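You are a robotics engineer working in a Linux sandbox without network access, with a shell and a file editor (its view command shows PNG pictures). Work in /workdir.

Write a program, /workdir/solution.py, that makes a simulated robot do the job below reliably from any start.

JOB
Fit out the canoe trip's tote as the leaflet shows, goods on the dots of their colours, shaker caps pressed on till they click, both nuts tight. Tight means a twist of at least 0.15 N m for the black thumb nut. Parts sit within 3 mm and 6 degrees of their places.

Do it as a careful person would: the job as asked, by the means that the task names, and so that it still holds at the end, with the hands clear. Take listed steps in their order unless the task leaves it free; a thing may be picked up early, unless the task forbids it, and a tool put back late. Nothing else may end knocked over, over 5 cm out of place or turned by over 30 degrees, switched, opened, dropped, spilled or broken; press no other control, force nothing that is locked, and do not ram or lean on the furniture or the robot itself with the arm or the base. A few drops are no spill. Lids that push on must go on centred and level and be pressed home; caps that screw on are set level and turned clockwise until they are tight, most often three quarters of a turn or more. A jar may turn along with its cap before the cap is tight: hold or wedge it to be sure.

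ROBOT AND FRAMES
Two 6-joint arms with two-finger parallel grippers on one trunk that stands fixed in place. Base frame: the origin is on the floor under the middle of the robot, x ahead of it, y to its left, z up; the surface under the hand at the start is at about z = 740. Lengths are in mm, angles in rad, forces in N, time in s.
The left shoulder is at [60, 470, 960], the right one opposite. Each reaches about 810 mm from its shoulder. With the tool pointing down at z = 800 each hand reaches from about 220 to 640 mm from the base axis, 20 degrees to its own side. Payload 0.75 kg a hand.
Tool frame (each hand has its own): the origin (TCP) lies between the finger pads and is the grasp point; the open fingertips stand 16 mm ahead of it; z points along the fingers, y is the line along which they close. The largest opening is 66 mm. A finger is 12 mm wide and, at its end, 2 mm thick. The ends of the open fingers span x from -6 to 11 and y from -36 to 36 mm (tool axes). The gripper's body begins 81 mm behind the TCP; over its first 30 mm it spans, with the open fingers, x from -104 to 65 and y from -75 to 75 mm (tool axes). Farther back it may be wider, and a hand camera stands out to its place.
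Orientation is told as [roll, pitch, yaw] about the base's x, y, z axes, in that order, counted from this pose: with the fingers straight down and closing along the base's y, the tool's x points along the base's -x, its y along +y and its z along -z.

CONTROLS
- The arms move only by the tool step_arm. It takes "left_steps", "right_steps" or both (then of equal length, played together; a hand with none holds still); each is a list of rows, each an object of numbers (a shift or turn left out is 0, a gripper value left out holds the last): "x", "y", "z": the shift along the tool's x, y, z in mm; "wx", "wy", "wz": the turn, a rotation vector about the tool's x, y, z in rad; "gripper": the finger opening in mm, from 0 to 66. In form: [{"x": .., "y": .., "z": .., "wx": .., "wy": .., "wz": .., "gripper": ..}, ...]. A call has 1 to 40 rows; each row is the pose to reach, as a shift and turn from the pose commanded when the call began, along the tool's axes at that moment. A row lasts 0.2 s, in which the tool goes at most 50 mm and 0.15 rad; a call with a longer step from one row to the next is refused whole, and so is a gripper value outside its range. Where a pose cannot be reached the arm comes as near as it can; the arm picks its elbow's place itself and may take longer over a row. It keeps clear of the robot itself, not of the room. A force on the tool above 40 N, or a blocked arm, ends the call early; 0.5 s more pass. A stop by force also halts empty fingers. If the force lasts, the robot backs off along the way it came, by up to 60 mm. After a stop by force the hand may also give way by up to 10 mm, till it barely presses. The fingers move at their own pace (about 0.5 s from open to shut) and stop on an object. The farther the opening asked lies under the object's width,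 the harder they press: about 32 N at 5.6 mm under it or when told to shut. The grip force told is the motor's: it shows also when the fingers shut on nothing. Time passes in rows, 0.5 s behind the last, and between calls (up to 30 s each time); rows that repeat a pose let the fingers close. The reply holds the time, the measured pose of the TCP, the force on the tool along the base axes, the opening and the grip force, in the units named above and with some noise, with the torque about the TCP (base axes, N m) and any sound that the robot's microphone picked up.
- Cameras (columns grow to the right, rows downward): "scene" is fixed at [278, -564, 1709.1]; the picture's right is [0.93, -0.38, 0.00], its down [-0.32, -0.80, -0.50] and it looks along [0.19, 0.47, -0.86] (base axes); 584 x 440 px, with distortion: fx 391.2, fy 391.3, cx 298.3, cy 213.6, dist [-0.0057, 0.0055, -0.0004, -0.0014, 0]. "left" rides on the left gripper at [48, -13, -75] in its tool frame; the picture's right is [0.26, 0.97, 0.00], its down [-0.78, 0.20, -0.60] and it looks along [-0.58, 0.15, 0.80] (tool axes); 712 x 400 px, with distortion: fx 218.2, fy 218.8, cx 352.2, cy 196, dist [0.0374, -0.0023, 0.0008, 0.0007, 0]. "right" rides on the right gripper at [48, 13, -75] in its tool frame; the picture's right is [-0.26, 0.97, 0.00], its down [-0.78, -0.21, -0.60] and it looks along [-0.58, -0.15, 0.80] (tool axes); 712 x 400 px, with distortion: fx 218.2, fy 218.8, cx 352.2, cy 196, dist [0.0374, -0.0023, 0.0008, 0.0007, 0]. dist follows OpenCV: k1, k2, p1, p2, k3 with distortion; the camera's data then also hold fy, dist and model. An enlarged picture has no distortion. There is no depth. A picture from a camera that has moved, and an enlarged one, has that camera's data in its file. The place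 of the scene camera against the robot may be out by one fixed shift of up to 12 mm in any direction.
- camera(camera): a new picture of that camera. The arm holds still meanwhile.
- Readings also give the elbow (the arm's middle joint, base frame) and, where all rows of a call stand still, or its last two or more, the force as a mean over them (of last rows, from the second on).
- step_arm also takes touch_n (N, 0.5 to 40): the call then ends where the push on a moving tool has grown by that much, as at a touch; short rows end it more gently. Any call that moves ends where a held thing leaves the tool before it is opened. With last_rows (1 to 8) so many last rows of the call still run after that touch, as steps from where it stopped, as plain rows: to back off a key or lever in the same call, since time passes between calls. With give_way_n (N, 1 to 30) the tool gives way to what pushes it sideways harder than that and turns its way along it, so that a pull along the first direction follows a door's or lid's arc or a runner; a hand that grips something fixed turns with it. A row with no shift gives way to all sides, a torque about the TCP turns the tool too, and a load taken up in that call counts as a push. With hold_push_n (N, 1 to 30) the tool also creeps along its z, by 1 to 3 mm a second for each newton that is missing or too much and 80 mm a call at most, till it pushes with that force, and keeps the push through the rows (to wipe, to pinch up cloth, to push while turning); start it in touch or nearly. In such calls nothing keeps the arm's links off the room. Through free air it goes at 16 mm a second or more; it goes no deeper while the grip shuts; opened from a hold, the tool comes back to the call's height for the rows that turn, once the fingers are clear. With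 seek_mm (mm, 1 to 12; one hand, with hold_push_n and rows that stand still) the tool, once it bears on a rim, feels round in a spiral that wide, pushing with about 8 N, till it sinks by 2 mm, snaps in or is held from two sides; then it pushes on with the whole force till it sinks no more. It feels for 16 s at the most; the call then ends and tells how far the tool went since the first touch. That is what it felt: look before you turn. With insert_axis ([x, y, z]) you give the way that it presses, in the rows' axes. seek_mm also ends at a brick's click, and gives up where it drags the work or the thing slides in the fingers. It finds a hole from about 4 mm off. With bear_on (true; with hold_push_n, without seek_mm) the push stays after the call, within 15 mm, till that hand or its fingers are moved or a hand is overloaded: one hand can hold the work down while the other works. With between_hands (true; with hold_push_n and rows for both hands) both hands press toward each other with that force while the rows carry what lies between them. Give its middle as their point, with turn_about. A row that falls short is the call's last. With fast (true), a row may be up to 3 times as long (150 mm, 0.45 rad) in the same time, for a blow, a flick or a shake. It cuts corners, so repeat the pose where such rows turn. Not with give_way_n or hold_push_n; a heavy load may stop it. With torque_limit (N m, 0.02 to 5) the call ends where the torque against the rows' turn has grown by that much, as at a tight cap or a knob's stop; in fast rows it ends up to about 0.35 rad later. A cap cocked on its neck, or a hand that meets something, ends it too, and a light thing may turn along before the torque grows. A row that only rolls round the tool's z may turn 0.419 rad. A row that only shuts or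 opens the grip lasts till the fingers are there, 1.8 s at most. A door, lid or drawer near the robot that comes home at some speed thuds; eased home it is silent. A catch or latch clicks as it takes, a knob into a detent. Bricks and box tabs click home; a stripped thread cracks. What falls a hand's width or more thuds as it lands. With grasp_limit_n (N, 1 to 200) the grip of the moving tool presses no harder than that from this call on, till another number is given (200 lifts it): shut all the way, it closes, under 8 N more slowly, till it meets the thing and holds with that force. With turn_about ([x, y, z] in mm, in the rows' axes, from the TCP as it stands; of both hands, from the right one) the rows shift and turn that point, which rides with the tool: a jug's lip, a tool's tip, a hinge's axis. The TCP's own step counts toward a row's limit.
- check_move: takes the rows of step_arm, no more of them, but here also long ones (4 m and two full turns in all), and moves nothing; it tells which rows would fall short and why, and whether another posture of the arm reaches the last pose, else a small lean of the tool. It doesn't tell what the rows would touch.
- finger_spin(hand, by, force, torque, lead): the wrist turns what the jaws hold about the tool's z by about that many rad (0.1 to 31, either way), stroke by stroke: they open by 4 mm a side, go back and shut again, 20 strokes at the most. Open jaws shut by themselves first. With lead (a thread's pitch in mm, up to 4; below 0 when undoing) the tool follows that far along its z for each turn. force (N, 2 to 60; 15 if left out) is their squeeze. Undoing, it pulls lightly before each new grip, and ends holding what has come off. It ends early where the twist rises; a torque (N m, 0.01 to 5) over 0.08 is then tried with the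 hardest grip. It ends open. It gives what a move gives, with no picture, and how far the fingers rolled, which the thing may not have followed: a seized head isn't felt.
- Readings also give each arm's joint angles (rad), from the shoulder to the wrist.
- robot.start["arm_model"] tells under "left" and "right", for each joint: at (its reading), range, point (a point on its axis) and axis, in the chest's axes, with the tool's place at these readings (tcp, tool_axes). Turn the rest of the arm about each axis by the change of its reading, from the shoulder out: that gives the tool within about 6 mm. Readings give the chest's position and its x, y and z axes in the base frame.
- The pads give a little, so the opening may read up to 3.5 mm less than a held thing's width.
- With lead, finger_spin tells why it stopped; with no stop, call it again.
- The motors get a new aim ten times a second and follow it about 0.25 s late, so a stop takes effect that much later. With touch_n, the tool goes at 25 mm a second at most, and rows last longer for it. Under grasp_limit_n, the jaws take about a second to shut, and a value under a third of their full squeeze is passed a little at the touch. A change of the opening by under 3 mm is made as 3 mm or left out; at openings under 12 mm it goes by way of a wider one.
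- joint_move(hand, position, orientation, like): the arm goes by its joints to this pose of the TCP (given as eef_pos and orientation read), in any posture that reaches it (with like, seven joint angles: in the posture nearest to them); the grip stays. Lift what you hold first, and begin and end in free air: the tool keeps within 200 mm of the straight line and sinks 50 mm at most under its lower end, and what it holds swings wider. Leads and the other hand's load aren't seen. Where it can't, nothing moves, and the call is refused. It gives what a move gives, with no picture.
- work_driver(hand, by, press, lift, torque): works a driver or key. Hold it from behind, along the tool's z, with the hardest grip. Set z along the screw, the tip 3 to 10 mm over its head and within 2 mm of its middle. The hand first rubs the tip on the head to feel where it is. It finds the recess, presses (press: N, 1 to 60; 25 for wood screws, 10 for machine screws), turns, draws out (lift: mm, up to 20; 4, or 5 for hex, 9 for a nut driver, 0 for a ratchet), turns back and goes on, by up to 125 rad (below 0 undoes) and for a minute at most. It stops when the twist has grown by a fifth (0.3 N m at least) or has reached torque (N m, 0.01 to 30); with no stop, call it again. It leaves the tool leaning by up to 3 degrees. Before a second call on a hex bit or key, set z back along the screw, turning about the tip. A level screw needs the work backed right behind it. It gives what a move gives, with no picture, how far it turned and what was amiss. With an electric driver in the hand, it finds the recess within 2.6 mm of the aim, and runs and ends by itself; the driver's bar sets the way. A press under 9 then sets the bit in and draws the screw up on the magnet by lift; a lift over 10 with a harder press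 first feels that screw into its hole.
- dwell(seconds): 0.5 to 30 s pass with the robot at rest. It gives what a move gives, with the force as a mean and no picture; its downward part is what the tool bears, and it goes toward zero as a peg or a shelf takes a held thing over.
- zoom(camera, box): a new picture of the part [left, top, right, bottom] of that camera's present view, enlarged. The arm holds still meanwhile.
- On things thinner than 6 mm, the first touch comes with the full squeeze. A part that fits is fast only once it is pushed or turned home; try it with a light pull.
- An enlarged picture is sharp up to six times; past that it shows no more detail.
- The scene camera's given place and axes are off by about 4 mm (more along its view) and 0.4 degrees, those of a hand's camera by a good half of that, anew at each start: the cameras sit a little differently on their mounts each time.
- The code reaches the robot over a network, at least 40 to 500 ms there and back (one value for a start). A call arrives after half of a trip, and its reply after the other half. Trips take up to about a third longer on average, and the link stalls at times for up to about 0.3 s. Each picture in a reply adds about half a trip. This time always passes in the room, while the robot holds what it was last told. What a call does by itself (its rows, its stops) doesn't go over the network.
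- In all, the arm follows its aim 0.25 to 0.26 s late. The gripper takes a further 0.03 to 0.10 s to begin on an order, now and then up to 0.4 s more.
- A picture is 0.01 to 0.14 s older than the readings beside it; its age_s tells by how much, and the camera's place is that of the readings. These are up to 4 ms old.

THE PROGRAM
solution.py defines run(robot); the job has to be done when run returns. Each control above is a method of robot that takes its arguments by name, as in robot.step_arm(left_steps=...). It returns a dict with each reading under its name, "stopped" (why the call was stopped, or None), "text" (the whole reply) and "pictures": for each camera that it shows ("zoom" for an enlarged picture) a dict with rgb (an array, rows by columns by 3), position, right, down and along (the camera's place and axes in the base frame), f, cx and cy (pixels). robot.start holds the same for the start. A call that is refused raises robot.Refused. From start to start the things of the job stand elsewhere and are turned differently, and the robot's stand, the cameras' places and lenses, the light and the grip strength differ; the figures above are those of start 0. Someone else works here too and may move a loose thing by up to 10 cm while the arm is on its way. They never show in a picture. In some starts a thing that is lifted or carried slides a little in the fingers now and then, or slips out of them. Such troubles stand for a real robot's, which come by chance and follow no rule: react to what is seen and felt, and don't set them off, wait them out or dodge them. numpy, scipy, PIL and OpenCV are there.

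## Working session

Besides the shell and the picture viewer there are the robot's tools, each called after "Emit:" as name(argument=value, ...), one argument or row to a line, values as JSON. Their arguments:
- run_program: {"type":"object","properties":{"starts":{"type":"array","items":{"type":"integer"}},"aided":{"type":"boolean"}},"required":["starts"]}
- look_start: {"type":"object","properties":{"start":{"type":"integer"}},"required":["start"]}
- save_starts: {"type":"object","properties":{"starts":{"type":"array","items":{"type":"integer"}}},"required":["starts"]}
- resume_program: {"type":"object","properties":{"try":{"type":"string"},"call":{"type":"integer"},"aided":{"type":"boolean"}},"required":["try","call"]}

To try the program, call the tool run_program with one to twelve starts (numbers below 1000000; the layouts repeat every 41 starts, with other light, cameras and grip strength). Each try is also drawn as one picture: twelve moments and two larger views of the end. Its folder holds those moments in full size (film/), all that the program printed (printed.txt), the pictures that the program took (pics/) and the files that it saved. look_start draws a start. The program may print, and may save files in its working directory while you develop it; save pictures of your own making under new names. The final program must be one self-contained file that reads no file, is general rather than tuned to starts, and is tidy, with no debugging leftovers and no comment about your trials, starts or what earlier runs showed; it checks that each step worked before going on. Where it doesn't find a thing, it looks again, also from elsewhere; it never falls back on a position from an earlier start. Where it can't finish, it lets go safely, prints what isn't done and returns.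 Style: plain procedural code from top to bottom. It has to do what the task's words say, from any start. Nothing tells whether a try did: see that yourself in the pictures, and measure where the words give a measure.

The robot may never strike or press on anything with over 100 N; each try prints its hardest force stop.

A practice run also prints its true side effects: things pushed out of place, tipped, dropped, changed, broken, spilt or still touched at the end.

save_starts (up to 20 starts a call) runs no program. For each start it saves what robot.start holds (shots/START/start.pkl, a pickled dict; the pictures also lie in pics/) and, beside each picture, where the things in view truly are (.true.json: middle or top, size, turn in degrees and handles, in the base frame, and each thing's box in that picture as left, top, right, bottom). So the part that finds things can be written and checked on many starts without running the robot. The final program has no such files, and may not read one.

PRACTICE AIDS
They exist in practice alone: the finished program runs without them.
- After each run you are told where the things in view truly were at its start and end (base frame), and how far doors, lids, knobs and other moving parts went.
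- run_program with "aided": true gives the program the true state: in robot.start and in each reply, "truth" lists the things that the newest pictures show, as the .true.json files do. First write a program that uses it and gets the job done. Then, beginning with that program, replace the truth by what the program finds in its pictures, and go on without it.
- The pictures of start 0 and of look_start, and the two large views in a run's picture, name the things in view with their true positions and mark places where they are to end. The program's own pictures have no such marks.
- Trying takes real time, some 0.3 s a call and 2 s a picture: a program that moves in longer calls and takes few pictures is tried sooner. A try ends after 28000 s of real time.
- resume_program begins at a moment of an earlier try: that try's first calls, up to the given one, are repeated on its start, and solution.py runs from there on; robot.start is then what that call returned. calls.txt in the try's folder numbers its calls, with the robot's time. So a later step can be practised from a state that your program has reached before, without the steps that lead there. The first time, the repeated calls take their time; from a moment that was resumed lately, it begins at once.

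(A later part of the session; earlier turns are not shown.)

```bash
cd /workdir/dev; wc -l src/*.py; cat src/11_steps.py
```

```text
   194 src/01_base.py
   185 src/02_motion.py
   220 src/03_shapes.py
   159 src/04_travel.py
   226 src/05_vision.py
   174 src/06_calib.py
   198 src/07_survey.py
   153 src/08_plan.py
   239 src/09_handle.py
   155 src/10_arrange.py
   292 src/11_steps.py
  2195 total
# ---------------------------------------------------------------- the steps of the leaflet

STROKE = 2.3


def slot_in(thing, seat, half, mouths):
    """Lower a divider or the bar into its guides, which begin at the heights mouths, while the other hand watches."""
    tote, (*_, width, top, high) = named("tote")[0], HOLDS[thing["kind"]]
    hand, seat = fetch(thing, tote, seat)
    P, ends = tote["pose"] @ seat, [(-half, 0, 0), (half, 0, 0)]
    turns = (0.3, -0.3, 0.0) if thing["kind"] == "long divider" else (0.0,)
    turn = next((turn for turn in turns if joints_for(hand, over(hand, P @ pose(axes=rot_z(turn)), high), -0.05) is not None), 0.0)
    travel(hand, posture(hand, over(hand, P @ pose(axes=rot_z(turn)), high)))
    marks = apply(P, [(x, 0, z) for x in np.linspace(-half - 10, half + 10, 5) for z in (mouths[-1] + 3, high + top)])
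    watch(OTHER[hand], marks, P[:3, 1])

    def look():
        check_held([snap(hand, np.vstack([around(tote["pose"] @ seat, 70, 60), around(tote["pose"], 70, 60), corners_of(thing)])),
                    snap(OTHER[hand], marks, 25)], hand, tote)
        dbg('    at', off_by(thing, tote["pose"] @ seat, ends))  #DBG
        return tote["pose"] @ seat

    def slides_home():
        height = mouths[-1] - 7
        while height > 0 and off_by(thing, look(), ends)[1] < height + 4.5:
            height = height - 13 if height > 16 else -3
            lower(hand, tote["pose"] @ seat, height, 2.0)
        if height < 0 and off_by(thing, tote["pose"] @ seat)[1] > 2:
            press(hand, apply(tool(hand), (0, 0, 10)), [10])
        return height < 0 and max(off_by(thing, look(), ends)) < 2.5

    if turn:
        glide(hand, over(hand, look(), high))
    for _ in range(6):
        glide(hand, over(hand, look(), high))
        if all(enter(hand, tote["pose"] @ seat, mouth, ends) for mouth in mouths) and slides_home():
            let_go(hand, width + 8, 40)
            thing.update(on=tote, pose=tote["pose"] @ seat)
            return
        lift(hand, high - off_by(thing, tote["pose"] @ seat)[1])
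    raise Trouble(f"the {thing['name']} doesn't go in")


def put_long_divider():
    slot_in(named("long divider")[0], flat(0, 0, z=FLOOR), 133.8, [WALL - FLOOR])


def put_short_divider(number):
    """The short dividers go in from the right to the left."""
    x = (number - 1) * PITCH * np.sign(named("tote")[0]["pose"][1, 0])
    divider = next(thing for thing in named("short divider") if thing["on"] is not named("tote")[0])
    slot_in(divider, flat(x, 0, math.pi / 2, FLOOR), 67.9, [60.0, WALL - FLOOR])


def dot_of(good):
    return pose(DOTS[list(GOODS).index(good["name"])])


def sits_on_dot(hand, good):
    """Look at a thing that the hand has just left in the tote; returns whether it stands on its dot."""
    tote = named("tote")[0]
    open_wide(hand)
    views = [snap(hand, around(good["pose"], 60, 110))]
    fit_standing(views, tote)
    if fit_rider(views, good) < 0.4:
        watch(hand, around(good["pose"], 25, 90) + 50 * UP, 0 * UP, 220.0)
        views = [snap(hand, around(good["pose"], 60, 110))]
        fit_standing(views, tote)
        fit_rider(views, good)
    dbg('  on dot', good['name'], off_by(good, tote['pose'] @ dot_of(good))[0])  #DBG
    return off_by(good, tote["pose"] @ dot_of(good))[0] < 1.9


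def put_good(name):
    """Stand one of the goods on its dot, and set it right as long as the picture shows it off."""
    tote, good = named("tote")[0], named(name)[0]
    for _ in range(4):
        hand, seat = fetch(good, tote, dot_of(good))
        travel(hand, posture(hand, over(hand, tote["pose"] @ seat, 72)))
        check_held([snap(hand, np.vstack([around(tote["pose"] @ seat, 60, 60), corners_of(good)]))], hand, tote)
        P = tote["pose"] @ seat
        glide(hand, over(hand, P, 68))
        glide(hand, over(hand, P, 15), 10.0)
        stand(hand, P, 1.1)
        leave(hand, P, tote)
        if sits_on_dot(hand, good):
            return
    raise Trouble(f"the {name} doesn't stay on its dot")


def put_cap(name):
    """Set the nearest cap on a shaker and press it till it snaps."""
    tote, shaker = named("tote")[0], named(name)[0]
    if shaker["kind"] == "capped shaker":
        return put_good(name)
    cap = min(named("cap"), key=lambda cap: np.linalg.norm(cap["pose"][:2, 3] - (250, 0)))
    hand, seat = fetch(cap, shaker, pose((0, 0, 76)))
    travel(hand, posture(hand, over(hand, shaker["pose"] @ seat, 35)))
    for _ in range(4):
        views = [snap(hand, np.vstack([around(shaker["pose"] @ seat, 60, 10), corners_of(cap)]))]
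        check_held(views, hand, tote)
        fit_rider(views, shaker)
        P = shaker["pose"] @ seat
        glide(hand, over(hand, P, 23))
        hover(hand, P, 10, [(0, 0, 0)], 0.6)
        if lower(hand, P, -1, 3.0) < 5 and press(hand, cap["pose"][:3, 3], (14, 18, 22, 26, 30)):
            break
        glide(hand, over(hand, P, 35))
    else:
        raise Trouble(f"the cap doesn't snap onto the {name}")
    forget(cap)
    shaker.update({"kind": "capped shaker", "in hand": cap["in hand"] @ pose(-75 * UP), "home": (shaker["pose"], tote)})
    ARMS[hand]["held"] = shaker
    P = pose(apply(tote["pose"], dot_of(shaker)[:3, 3]), P[:3, :3])
    stand(hand, P, 1.1)
    leave(hand, P, tote)
    if not sits_on_dot(hand, shaker):
        put_good(name)


def put_bar():
    slot_in(named("bar")[0], flat(0, 0, z=POST), STUD_X, [STUD - POST])


def twist(hand):
    """The torque with which the hand turns clockwise, friction included."""
    return -ARMS[hand]["torque"] @ tool(hand)[:3, 2]


def tighten(hand, idle):
    """Turn on in small steps; returns whether the twist grew to that of a tight nut."""
    twists = []
    while len(twists) < 11 and SIDE[hand] * ARMS[hand]["aim"][5] > -2.85:
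        roll(hand, 0.05, 0.03)
        twists.append(twist(hand) - idle)
        dbg('    twist', twists[-1], idle)  #DBG
        if min(twists[-2:]) > 0.23 or len(twists) >= 4 and min(twists[-4:]) > 0.18:
            return True
        if len(twists) >= 3 and max(twists) < 0.07:
            break
    return False


def stroke(hand):
    """How far the wrist may still turn clockwise in this stroke."""
    return STROKE + SIDE[hand] * ARMS[hand]["aim"][5]


def run_down(hand, P):
    """Turn the nut at P down, stroke by stroke with the wrist alone, until it is tight."""
    arm, idles = ARMS[hand], []
    turned = 0.0  #DBG
    for _ in range(13):
        set_fingers(hand, 40.0)
        roll(hand, stroke(hand) - STROKE - 2.75, 0.4)
        settle(hand, pose(P[:3, 3] + 19.5 * UP, pointing_down(yaw_of(tool(hand)) + math.pi)), [(0, 0, 10)], 1.0)
        close_on(hand, 27.3)
        while stroke(hand) > 0.1:
            before = arm["q"][5]  #DBG
            went = roll(hand, min(stroke(hand), 1.7), 0.15, torque_limit=0.1)
            turned += abs(arm["q"][5] - before)  #DBG
            dbg('    turned', turned, went, twist(hand), apply(tool(hand), (0, 0, 10)) - P[:3, 3], arm['width'])  #DBG
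            idles.append(twist(hand))
            if arm["width"] < 22:
                raise Trouble("the nut isn't in the fingers")
            if (not went or twist(hand) > np.median(idles) + 0.08) and tighten(hand, min(np.median(idles), 0.1)):
                return
    raise Trouble("the nut doesn't get tight")


def stud_seat(side):
    """The seat of the nut on the left (1) or right (-1) stud."""
    return flat(side * STUD_X * np.sign(named("tote")[0]["pose"][1, 0]), 0, z=POST + 16)


def start_nut(side):
    """Set a nut on a stud and give it a first turn, so that the thread holds it."""
    tote = named("tote")[0]
    nut = max((nut for nut in named("nut") if "side" not in nut), key=lambda nut: side * nut["pose"][1, 3])
    hand, seat = fetch(nut, tote, stud_seat(side))
    seat = seat @ pose(axes=rot_z(STROKE - SIDE[hand] * posture(hand, over(hand, tote["pose"] @ seat, 30))[5]))
    for _ in range(4):
        T = over(hand, tote["pose"] @ seat, 30)
        aside = joints_for(hand, T @ pose((-28, 0, 0)))
        travel(hand, posture(hand, T) if aside is None else aside)
        check_held([snap(hand, np.vstack([around(tote["pose"] @ seat, 45, 10), corners_of(nut)]))], hand, tote)
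        P = tote["pose"] @ seat
        glide(hand, over(hand, P, 25))
        hover(hand, P, 12, [(0, 0, 0)], 0.5)
        lower(hand, P, 5, 3.0)
        roll(hand, stroke(hand), 0.15)
        check_held([snap(hand, np.vstack([around(P, 45, 10), corners_of(nut)]))], hand, tote)
        aside, height = off_by(nut, tote["pose"] @ seat)
        dbg('  started', aside, height)  #DBG
        if aside < 1.5 and height < 8.5:
            let_go(hand, 40, 30)
            nut.update(on=tote, side=side, pose=tote["pose"] @ seat @ pose(height * UP))
            return
        roll(hand, stroke(hand) - 2 * STROKE, 0.3)
        lift(hand, 20)
    raise Trouble("the nut doesn't start on its stud")


def nut_height(hand, nut, seat):
    """Look at a nut on its stud; returns how high it stands over its seat."""
    tote = named("tote")[0]
    open_wide(hand)
    views = [snap(hand, around(tote["pose"] @ seat, 45, 22))]
    fit_standing(views, tote)
    share = overall(fit(views, [nut], [loose(nut, (0.3, 0.3, 2.5))]))
    dbg('  nut height', share, apply(inverse(tote["pose"] @ seat), nut["pose"][:3, 3]))  #DBG
    if share < 0.35:
        raise Trouble("the nut doesn't show on its stud")
    return off_by(nut, tote["pose"] @ seat)[1]


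def tighten_nut(side):
    tote, seat = named("tote")[0], stud_seat(side)
    nut = next(nut for nut in named("nut") if nut.get("side") == side)
    hand = min(HANDS, key=lambda hand: np.linalg.norm(nut["pose"][:3, 3] - SHOULDER[hand]))
    out = math.atan2(*(nut["pose"][:3, 3] - SHOULDER[hand])[1::-1])
    travel(hand, posture(hand, pose(apply(tote["pose"] @ seat, 50 * UP), pointing_down(out))))
    nut_height(hand, nut, seat)
    run_down(hand, tote["pose"] @ seat)
    nut["pose"] = tote["pose"] @ seat
    let_go(hand, 45, 30)
    if nut_height(hand, nut, seat) > 2.0:
        raise Trouble("the nut is tight before it is down")


# ---------------------------------------------------------------- the job

def free_hands():
    """Put back what a hand still holds, and take both hands up and away."""
    for hand in HANDS:
        arm = ARMS[hand]
        held = arm["held"]
        if held is not None and "home" in held and arm["width"] > HOLDS[held["kind"]][2] - 4:
            set_down(hand, *held["home"])
        arm["held"] = None
        if arm["width"] < OPEN - 3:
            set_fingers(hand, min(OPEN, arm["width"] + 10))
        higher = raised(hand, arm["q"], 60.0)
        if higher is not None and tool(hand)[2, 3] < TABLE + 230:
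            sweep(hand, [higher], 15.0)
        open_wide(hand)
    for hand in HANDS:
        park(hand)


def steps():
    """The steps in the leaflet's order, as (what it is for, function, arguments)."""
    inner_first = sorted(GOODS, key=lambda name: (-GOODS[name][2], abs(GOODS[name][1])))
    return ([("the tote's place", arrange, ()), ("the long divider", put_long_divider, ())]
            + [(f"short divider {number + 1}", put_short_divider, (number,)) for number in range(3)]
            + [(f"the {name}", put_good, (name,)) for name in inner_first]
            + [(f"the {name}'s cap", put_cap, (name,)) for name in inner_first[4:]]
            + [("the bar", put_bar, ())]
            + [(f"{doing} the {name} nut", step, (SIDE[name],))
               for doing, step in (("starting", start_nut), ("tightening", tighten_nut)) for name in HANDS[::-1]])


def carry_out(step, arguments):
    """Do a step; after a mishap, look where everything is and do it again."""
    for tries_left in range(3, -1, -1):
        try:
            return step(*arguments)
        except Trouble as trouble:
            print(f"Mishap: {trouble}.")
            dbg('TROUBLE', trouble, [f.name for f in traceback.extract_tb(trouble.__traceback__)]); keep(f'trouble{STATE["calls"] - 1}')  #DBG
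            if not tries_left or STATE.get('strict'):
                raise
            free_hands()
            find_again()


def run(robot):
    wake(robot)
    to_do = steps()
    try:
        find_tote_and_calibrate()
        find_all()
        while to_do:
            keep(f'k{len(steps()) - len(to_do)}')  #DBG
            carry_out(*to_do[0][1:])
            to_do.pop(0)
    except (Trouble, robot.Refused) as trouble:
        print(f"Stopped, since {trouble}. Not done: " + ", ".join(name for name, *_ in to_do) + ".")
    try:
        free_hands()
    except (Trouble, robot.Refused) as trouble:
        print(f"The hands aren't drawn back, since {trouble}.")
```

```bash
cd /workdir/dev; cat src/01_base.py src/02_motion.py; cat ulib.py; cat d.sh; cat build.sh
```

```text
"""Fit out the canoe trip's tote: dividers, goods, shaker caps, carrying bar and thumb nuts.

Poses are 4 x 4 matrices in the base frame, lengths are in mm and angles in rad. A thing is a dict with
its kind, its name and its pose; its frame lies at the middle of its foot, with z up.
"""
import math
import pickle, time, traceback  #DBG

import cv2
import numpy as np
from scipy.optimize import least_squares, linear_sum_assignment
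from scipy.spatial import ConvexHull
from scipy.spatial.transform import Rotation

TABLE = 740.0
HANDS = ("left", "right")
SIDE = {"left": 1.0, "right": -1.0}
OTHER = {"left": "right", "right": "left"}
UP = np.array([0.0, 0.0, 1.0])

STATE = {}
ARMS = {}
THINGS = []
LOG = []  #DBG
def dbg(*a):  #DBG
    with open('dbg.txt', 'a') as f: print(f"[{STATE.get('calls', 0)} {STATE.get('time', 0):.0f}s]", *[np.round(v, 2).tolist() if isinstance(v, (np.ndarray, float, np.floating)) else v for v in a], file=f)  #DBG
def six(T): return np.r_[T[:3, 3], np.degrees(turn_of(T))]  #DBG


class Trouble(Exception):
    """A step did not come out as it should."""


# ---------------------------------------------------------------- poses

def rot_x(a):
    c, s = math.cos(a), math.sin(a)
    return np.array([[1.0, 0, 0], [0, c, -s], [0, s, c]])


def rot_y(a):
    c, s = math.cos(a), math.sin(a)
    return np.array([[c, 0, s], [0, 1.0, 0], [-s, 0, c]])


def rot_z(a):
    c, s = math.cos(a), math.sin(a)
    return np.array([[c, -s, 0], [s, c, 0], [0, 0, 1.0]])


def rot_about(w):
    angle = math.sqrt(w[0] ** 2 + w[1] ** 2 + w[2] ** 2)
    if angle < 1e-15:
        return np.eye(3)
    k = np.array([[0, -w[2], w[1]], [w[2], 0, -w[0]], [-w[1], w[0], 0]]) / angle
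    return np.eye(3) + math.sin(angle) * k + (1 - math.cos(angle)) * k @ k


def pose(place=(0, 0, 0), axes=None):
    T = np.eye(4)
    T[:3, 3] = place
    if axes is not None:
        T[:3, :3] = axes
    return T


def flat(x, y, yaw=0.0, z=TABLE):
    return pose((x, y, z), rot_z(yaw))


def inverse(T):
    return pose(-T[:3, :3].T @ T[:3, 3], T[:3, :3].T)


def apply(T, points):
    return np.asarray(points, float) @ T[:3, :3].T + T[:3, 3]


def shifted(T, by):
    return pose(T[:3, 3] + by, T[:3, :3])


def turn_of(T):
    return Rotation.from_matrix(T[:3, :3]).as_rotvec()


def twist_of(T):
    return np.concatenate([T[:3, 3], turn_of(T)])


def twisted(x):
    return pose(x[:3], rot_about(x[3:6]))


def yaw_of(T):
    return math.atan2(T[1, 0], T[0, 0])


def tilt_of(T):
    return math.acos(min(1.0, max(-1.0, T[2, 2])))


def wrapped(a):
    return (a + math.pi) % (2 * math.pi) - math.pi


def heading(a):
    return np.array([math.cos(a), math.sin(a), 0.0])


def between(A, B, t):
    return pose(A[:3, 3] + t * (B[:3, 3] - A[:3, 3]), A[:3, :3] @ rot_about(t * turn_of(inverse(A) @ B)))


def pointing_down(yaw, lean=0.0):
    """Tool axes with the camera looking toward yaw, and the fingers leaning that way by lean."""
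    return rot_z(yaw) @ rot_y(math.pi - lean)


# ---------------------------------------------------------------- kinematics

UPPER_ARM = np.array([60.0, 0.0, 300.0])
FOREARM = 300.0
WRIST_TO_TCP = 200.0
SHOULDER = {hand: np.array([60.0, 470.0 * SIDE[hand], 960.0]) for hand in HANDS}
JOINT_LOW = np.array([-2.9, -1.7, 0.5, -2.2, 0.2, -2.92])
JOINT_HIGH = np.array([2.9, 1.15, 2.75, 2.2, 2.12, 2.92])
MOUNT = {hand: pose((47.72, -12.63 * SIDE[hand], -75.0),
                    rot_z(-math.pi / 2 - 0.2587 * SIDE[hand]) @ rot_x(0.6395) @ rot_z(math.pi)) for hand in HANDS}


def links(hand, q):
    """The elbow, the wrist and the tool pose at these six joint angles."""
    way = -SIDE[hand]
    axes = rot_z(way * q[0]) @ rot_y(q[1])
    elbow = SHOULDER[hand] + axes @ UPPER_ARM
    axes = axes @ rot_y(q[2])
    wrist = elbow + FOREARM * axes[:, 2]
    axes = axes @ rot_z(way * q[3]) @ rot_y(q[4]) @ rot_z(way * q[5])
    return elbow, wrist, pose(wrist + WRIST_TO_TCP * axes[:, 2], axes)


def forward(hand, q):
    return links(hand, q)[2]


def backward(hand, T):
    """The joint angles, elbow up, for a tool pose; beyond its reach the arm is taken as stretched."""
    way = -SIDE[hand]
    x, y, z = T[:3, 3] - WRIST_TO_TCP * T[:3, 2] - SHOULDER[hand]
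    upper, crook = math.hypot(UPPER_ARM[0], UPPER_ARM[2]), math.atan2(UPPER_ARM[0], UPPER_ARM[2])
    bend = math.acos(min(1.0, max(-1.0, (x * x + y * y + z * z - upper ** 2 - FOREARM ** 2) / (2 * upper * FOREARM))))
    swing = math.atan2(y, x)
    lift = (math.atan2(math.hypot(x, y), z) - crook
            - math.atan2(FOREARM * math.sin(bend), upper + FOREARM * math.cos(bend)))
    W = (rot_z(swing) @ rot_y(lift + bend + crook)).T @ T[:3, :3]
    return np.array([way * swing, lift, bend + crook, way * math.atan2(W[1, 2], W[0, 2]),
                     math.acos(min(1.0, max(-1.0, W[2, 2]))), way * math.atan2(W[2, 1], -W[2, 0])])


def joint_errors(q, trim):
    """How far the links truly stand from the motors' readings: offsets, sag under their weight and gearing."""
    fore = q[1] + q[2]
    on_wrist = 0.7 * (math.sin(fore) * math.cos(q[4]) + math.cos(fore) * math.sin(q[4]) * math.cos(q[3]))
    on_elbow = 3.7 * math.sin(fore) + on_wrist
    on_shoulder = 6.4 * math.sin(q[1] + 0.2) + on_elbow
    on_roll = -0.7 * math.sin(fore) * math.sin(q[4]) * math.sin(q[3])
    load = np.array([0.0, on_shoulder - 7, on_elbow - 3.5, on_roll, on_wrist, 0.0])
    return trim[0:6] + trim[12:18] * load + trim[18:24] * (q - (0.7, 0.4, 1.2, 0.0, 1.3, 0.0))


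def true_stand(hand, trim):
    return shifted(twisted(trim[24:30]), SHOULDER[hand]) @ pose(-SHOULDER[hand])


def true_tool(hand, q, trim=None):
    if trim is None:
        return ARMS[hand]["stand"] @ forward(hand, q + joint_errors(q, ARMS[hand]["trim"]))
    return true_stand(hand, trim) @ forward(hand, q + joint_errors(q, trim))


def true_mount(hand, trim=None):
    return MOUNT[hand] @ twisted((ARMS[hand]["trim"] if trim is None else trim)[6:12])


def joints_for(hand, T, spare=0.0):
    """The motor angles that truly put the tool at T, or None where that is out of reach."""
    real = backward(hand, inverse(ARMS[hand]["stand"]) @ T)
    if real[2] < JOINT_LOW[2] - 0.1:
        return None
    q = real - joint_errors(real - ARMS[hand]["trim"][:6], ARMS[hand]["trim"])
    return q if (q > JOINT_LOW + spare).all() and (q < JOINT_HIGH - spare).all() else None


# ---------------------------------------------------------------- motion

PLAY = np.array([4.5, 12.0, 8.0, 3.0, 4.0, 4.0]) * 1e-3
STIFFNESS = np.array([85.0, 235.0, 210.0, 25.0, 85.0, 10.0])
OPEN = 66.0
SPREAD = np.random.default_rng(0).random(20000)


def note(reply):
    """Take in the readings of a reply."""
    STATE["text"] = reply["text"]
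    STATE['calls'] = STATE.get('calls', -1) + 1; STATE['time'] = reply.get('time_s', STATE.get('time', 0))  #DBG
    if 'truth' in reply: STATE['truth'] = reply['truth']  #DBG
    for hand in HANDS:
        if hand + "_eef_pos" in reply:
            arm = ARMS[hand]
            axes = Rotation.from_euler("xyz", reply[hand + "_orientation"]).as_matrix() @ pointing_down(0.0)
            arm["read"] = pose(reply[hand + "_eef_pos"], axes)
            arm["q"] = backward(hand, pose(arm["read"][:3, 3] + arm["bias"][:3], rot_about(arm["bias"][3:]) @ axes))
            arm["width"] = reply[hand + "_width"]
            arm["force"] = np.array(reply[hand + "_contact_force"])
            arm["torque"] = np.array(reply[hand + "_wrist_torque"])
            carry_along(hand)
    return reply


def carry_along(hand):
    held = ARMS[hand]["held"]
    if held is not None:
        held["pose"] = tool(hand) @ held["in hand"]


def wake(robot):
    STATE.clear()
    STATE["robot"] = robot
    THINGS.clear()
    for hand in HANDS:
        ARMS[hand] = {"trim": np.zeros(30), "stand": np.eye(4), "bias": np.zeros(6), "slack": np.zeros(6), "held": None, "looks": 0}
    note(robot.start)
    for arm in ARMS.values():
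        arm["aim"] = arm["q"].copy()


def tool(hand):
    return true_tool(hand, ARMS[hand]["q"])


def restart(hand):
    """After a stop, or a move that the robot made by itself, the command lies where the arm is."""
    ARMS[hand].update(aim=ARMS[hand]["q"].copy(), slack=np.zeros(6))


def play_rows(hand, path, pressing=False, grip=None, **options):
    """Send one row for each set of joint angles, leading each joint by the play that its friction takes up."""
    arm = ARMS[hand]
    while len(path):
        start = inverse(forward(hand, arm["aim"] + arm["slack"]))
        aim, slack, rows = arm["aim"], arm["slack"], []
        for q in path[:40]:
            lead = np.clip(slack + 4 * (q - aim), -PLAY, PLAY)
            step = twist_of(start @ forward(hand, q + lead))
            if rows and np.linalg.norm(step[3:]) > 2.6:
                break
            aim, slack = q, lead
            rows.append(dict(zip(("x", "y", "z", "wx", "wy", "wz"), map(float, step))))
            if grip is not None:
                rows[-1]["gripper"] = float(grip)
        path = path[len(rows):]
        reply = note(STATE["robot"].step_arm(**{hand + "_steps": rows}, **options))
        arm.update(aim=aim if pressing else arm["q"].copy(), slack=slack)
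        extra = [l for l in reply['text'].split('\n') if not l.startswith(('time_s', 'left_', 'right_', 'chest')) and 'joints allow' not in l]  #DBG
        if extra: dbg('  !!', hand, extra)  #DBG
        if STATE.get('trace'): dbg('      rows', hand, len(rows), 'miss', tool(hand)[:3, 3] - true_tool(hand, aim)[:3, 3], 'F', arm['force'], 'w', arm['width'])  #DBG
        if reply["stopped"] or "out of reach" in reply["text"]:
            restart(hand)
            return False
    return True


def paced(hand, path, pace):
    """Fill in a path of joint angles so that no row is longer than pace, with a gentle start and end."""
    path = np.array(path)
    fine = np.concatenate([np.linspace(a, b, 2 + int(np.abs(b - a).max() / 0.05))[1:] for a, b in zip(path, path[1:])])
    fine = np.vstack([path[:1], fine])
    poses = [forward(hand, q) for q in fine]
    steps = [max(np.linalg.norm(b[:3, 3] - a[:3, 3]) / pace, np.linalg.norm(b[:3, :3] - a[:3, :3]) / 1.414 / (pace / 330),
                 1e-6) for a, b in zip(poses, poses[1:])]
    along = np.concatenate([[0], np.cumsum(steps)])
    count = int(along[-1] + (2.0 if along[-1] > 1 else 1.0))
    weights = np.minimum(1.0, np.minimum(np.arange(count), np.arange(count)[::-1]) * 0.5 + 0.5)
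    marks = np.cumsum(weights) / weights.sum() * along[-1]
    return [np.array([np.interp(mark, along, joint) for joint in fine.T]) for mark in marks]


def sweep(hand, path, pace=30.0, **options):
    return play_rows(hand, paced(hand, [ARMS[hand]["aim"], *path], pace), **options)


def line_to(hand, A, B, spacing=10.0):
    """Joint angles along the straight line from A to B, or None where it leaves the arm's reach."""
    count = 1 + int(max(np.linalg.norm(B[:3, 3] - A[:3, 3]), 150 * np.linalg.norm(turn_of(inverse(A) @ B))) / spacing)
    path = [joints_for(hand, between(A, B, (i + 1) / count), -0.07) for i in range(count)]
    if any(q is None for q in path) or any(np.abs(a - b).max() > 1 for a, b in zip(path, path[1:])):
        return None
    return path


def posture(hand, T):
    q = joints_for(hand, T, -0.07)
    if q is None:
        raise Trouble(f"the {hand} hand can't reach its place")
    return q


def aimed(hand):
    return true_tool(hand, ARMS[hand]["aim"])


def glide(hand, T, pace=15.0, **options):
    """Move the tool along a straight line to T."""
    path = line_to(hand, aimed(hand), T, min(pace, 10.0))
    if path is None:
        raise Trouble(f"the {hand} hand can't reach along its line")
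    return sweep(hand, path, pace, **options)


def set_fingers(hand, width, **options):
    """Open or shut the fingers while the arm keeps its command."""
    note(STATE["robot"].step_arm(**{hand + "_steps": [{"gripper": float(width)}] * 3}, **options))


def close_on(hand, width):
    """Bring the fingers gently up to a thing of that width, then squeeze it."""
    openings = [width + 2, width - 1.5, width - 4.5] if width > 16 else []
    note(STATE["robot"].step_arm(**{hand + "_steps": [{"gripper": float(w)} for w in openings + [0, 0, 0]]}))


def press(hand, point, forces):
    """Push straight down at a point with each force in turn until a snap is heard, and ease off again.

    Each joint is sent as far beyond its place as its share of the load bends it, so nothing pushes sideways.
    """
    arm = ARMS[hand]
    start, local, heard = arm["q"].copy(), apply(inverse(tool(hand)), point), False
    levers = np.array([point[2] - apply(true_tool(hand, start + 1e-4 * unit), local)[2] for unit in np.eye(6)]) / 0.1
    for force in forces:
        goal = start + force * levers / STIFFNESS
        went = play_rows(hand, [*np.linspace(arm["aim"], goal, 6)[1:], goal], pressing=True)
        heard = "snap" in STATE["text"]
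        dbg('    press', force, apply(tool(hand), local) - point, arm['force'])  #DBG
        if heard or not went:
            break
    play_rows(hand, np.linspace(arm["aim"], arm["q"], 6)[1:])
    return heard


def roll(hand, by, step, **options):
    """Turn the wrist alone, clockwise as the hand sees it; returns whether it went all the way."""
    aim = ARMS[hand]["aim"]
    goal = aim + (0, 0, 0, 0, 0, -SIDE[hand] * by)
    return play_rows(hand, [*np.linspace(aim, goal, 2 + int(abs(by) / step))[1:], goal, goal], pressing=True, **options)


def settle(hand, T, marks, within, run_in=13.0):
    """Bring the tool down to T so that the marks (tool frame) are right to within that much sideways.

    A joint stops most evenly when it has been running, so every try comes from above with a slight turn that
    keeps all joints moving. What is left of the miss is averaged over the tries and taken out.
    """
    arm, goal, middle = ARMS[hand], posture(hand, T), apply(T, np.mean(marks, axis=0))
    starts = [joints_for(hand, pose(middle + run_in * UP, rot_about(0.035 * turn - 0.0175)) @ pose(-middle) @ T, -0.15)
              for turn in SPREAD[:180].reshape(-1, 3)]
    run = max((goal - q for q in starts if q is not None), key=lambda run: np.abs(run / (5, 9, 9, 13, 13, 3)).min(), default=0 * goal)
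    for attempt in range(14):
        rows = paced(hand, [arm["aim"], goal - run], 15.0) + [goal - run * t for t in (1.0, 0.72, 0.46, 0.24, 0.08, 0.0)]
        if not play_rows(hand, rows, pressing=True):
            raise Trouble(f"the {hand} hand met something")
        arm["aim"] = arm["aim"] + (arm["q"] - arm["aim"]) / min(attempt + 1.3, 4)
        miss = apply(tool(hand), marks) - apply(T, marks)
        allowed = within * (1 + 0.08 * attempt)
        if np.linalg.norm(miss[:, :2], axis=1).max() < allowed and np.abs(miss[:, 2]).max() < 0.6 + allowed:
            break
    dbg('    settle', hand, attempt + 1, np.linalg.norm(miss[:, :2], axis=1).max(), miss[:, 2])  #DBG




def restore(robot, path):
    wake(robot)
    arms, things = pickle.load(open(path, 'rb'))[:2]
    for h in HANDS:
        for k in ('trim', 'stand', 'bias', 'looks', 'held'): ARMS[h][k] = arms[h][k]
    THINGS[:] = things
    STATE['calls'] = -1
    note(robot.start)
    for h in HANDS:
        restart(h)
        if np.abs(arms[h]['q'] - ARMS[h]['q']).max() < 0.01: ARMS[h].update(aim=arms[h]['aim'], slack=arms[h]['slack'])
        else: dbg('state differs', h)


def keep(name):
    pickle.dump((ARMS, THINGS, STATE['calls']), open(name + '.pkl', 'wb')); dbg('KEEP', name)


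def test(robot, path, fn):
    restore(robot, path)
    try: fn()
    except Exception: dbg(traceback.format_exc()[-900:])
    finally: pickle.dump(LOG, open('log.pkl', 'wb'))


def go_on(first, last=99):
    for k, (name, step, arguments) in enumerate(steps()):
        if first <= k <= last:
            keep(f'k{k}'); carry_out(step, arguments)
    keep('end')
    free_hands()


whole_run = run
def run(robot):
    try: whole_run(robot)
    except Exception: dbg(traceback.format_exc()[-900:]); print('CRASH')
    finally: pickle.dump(LOG, open('log.pkl', 'wb'))
#!/bin/bash
# d.sh run [extra grep -v pattern]
grep -v -E "${2:-XXXX}" /workdir/runs/$1/dbg.txt | sed -E 's/\[\[([0-9.]+, [0-9.]+)\](, \[[0-9., ]+\])*\]/[\1]/; s/ sd .*//; s/np.float32//; s/ +/ /g' | cut -c1-${W:-170}
#!/bin/bash
# build.sh [test.py]  -> debug build with the given run();   build.sh final -> stripped
cd /workdir/dev
if [ "$1" = final ]; then cat src/*.py | grep -v '#DBG$' > ../solution.py
else cat src/*.py $1 > ../solution.py; fi
python3 -m py_compile ../solution.py && wc -l ../solution.py
```

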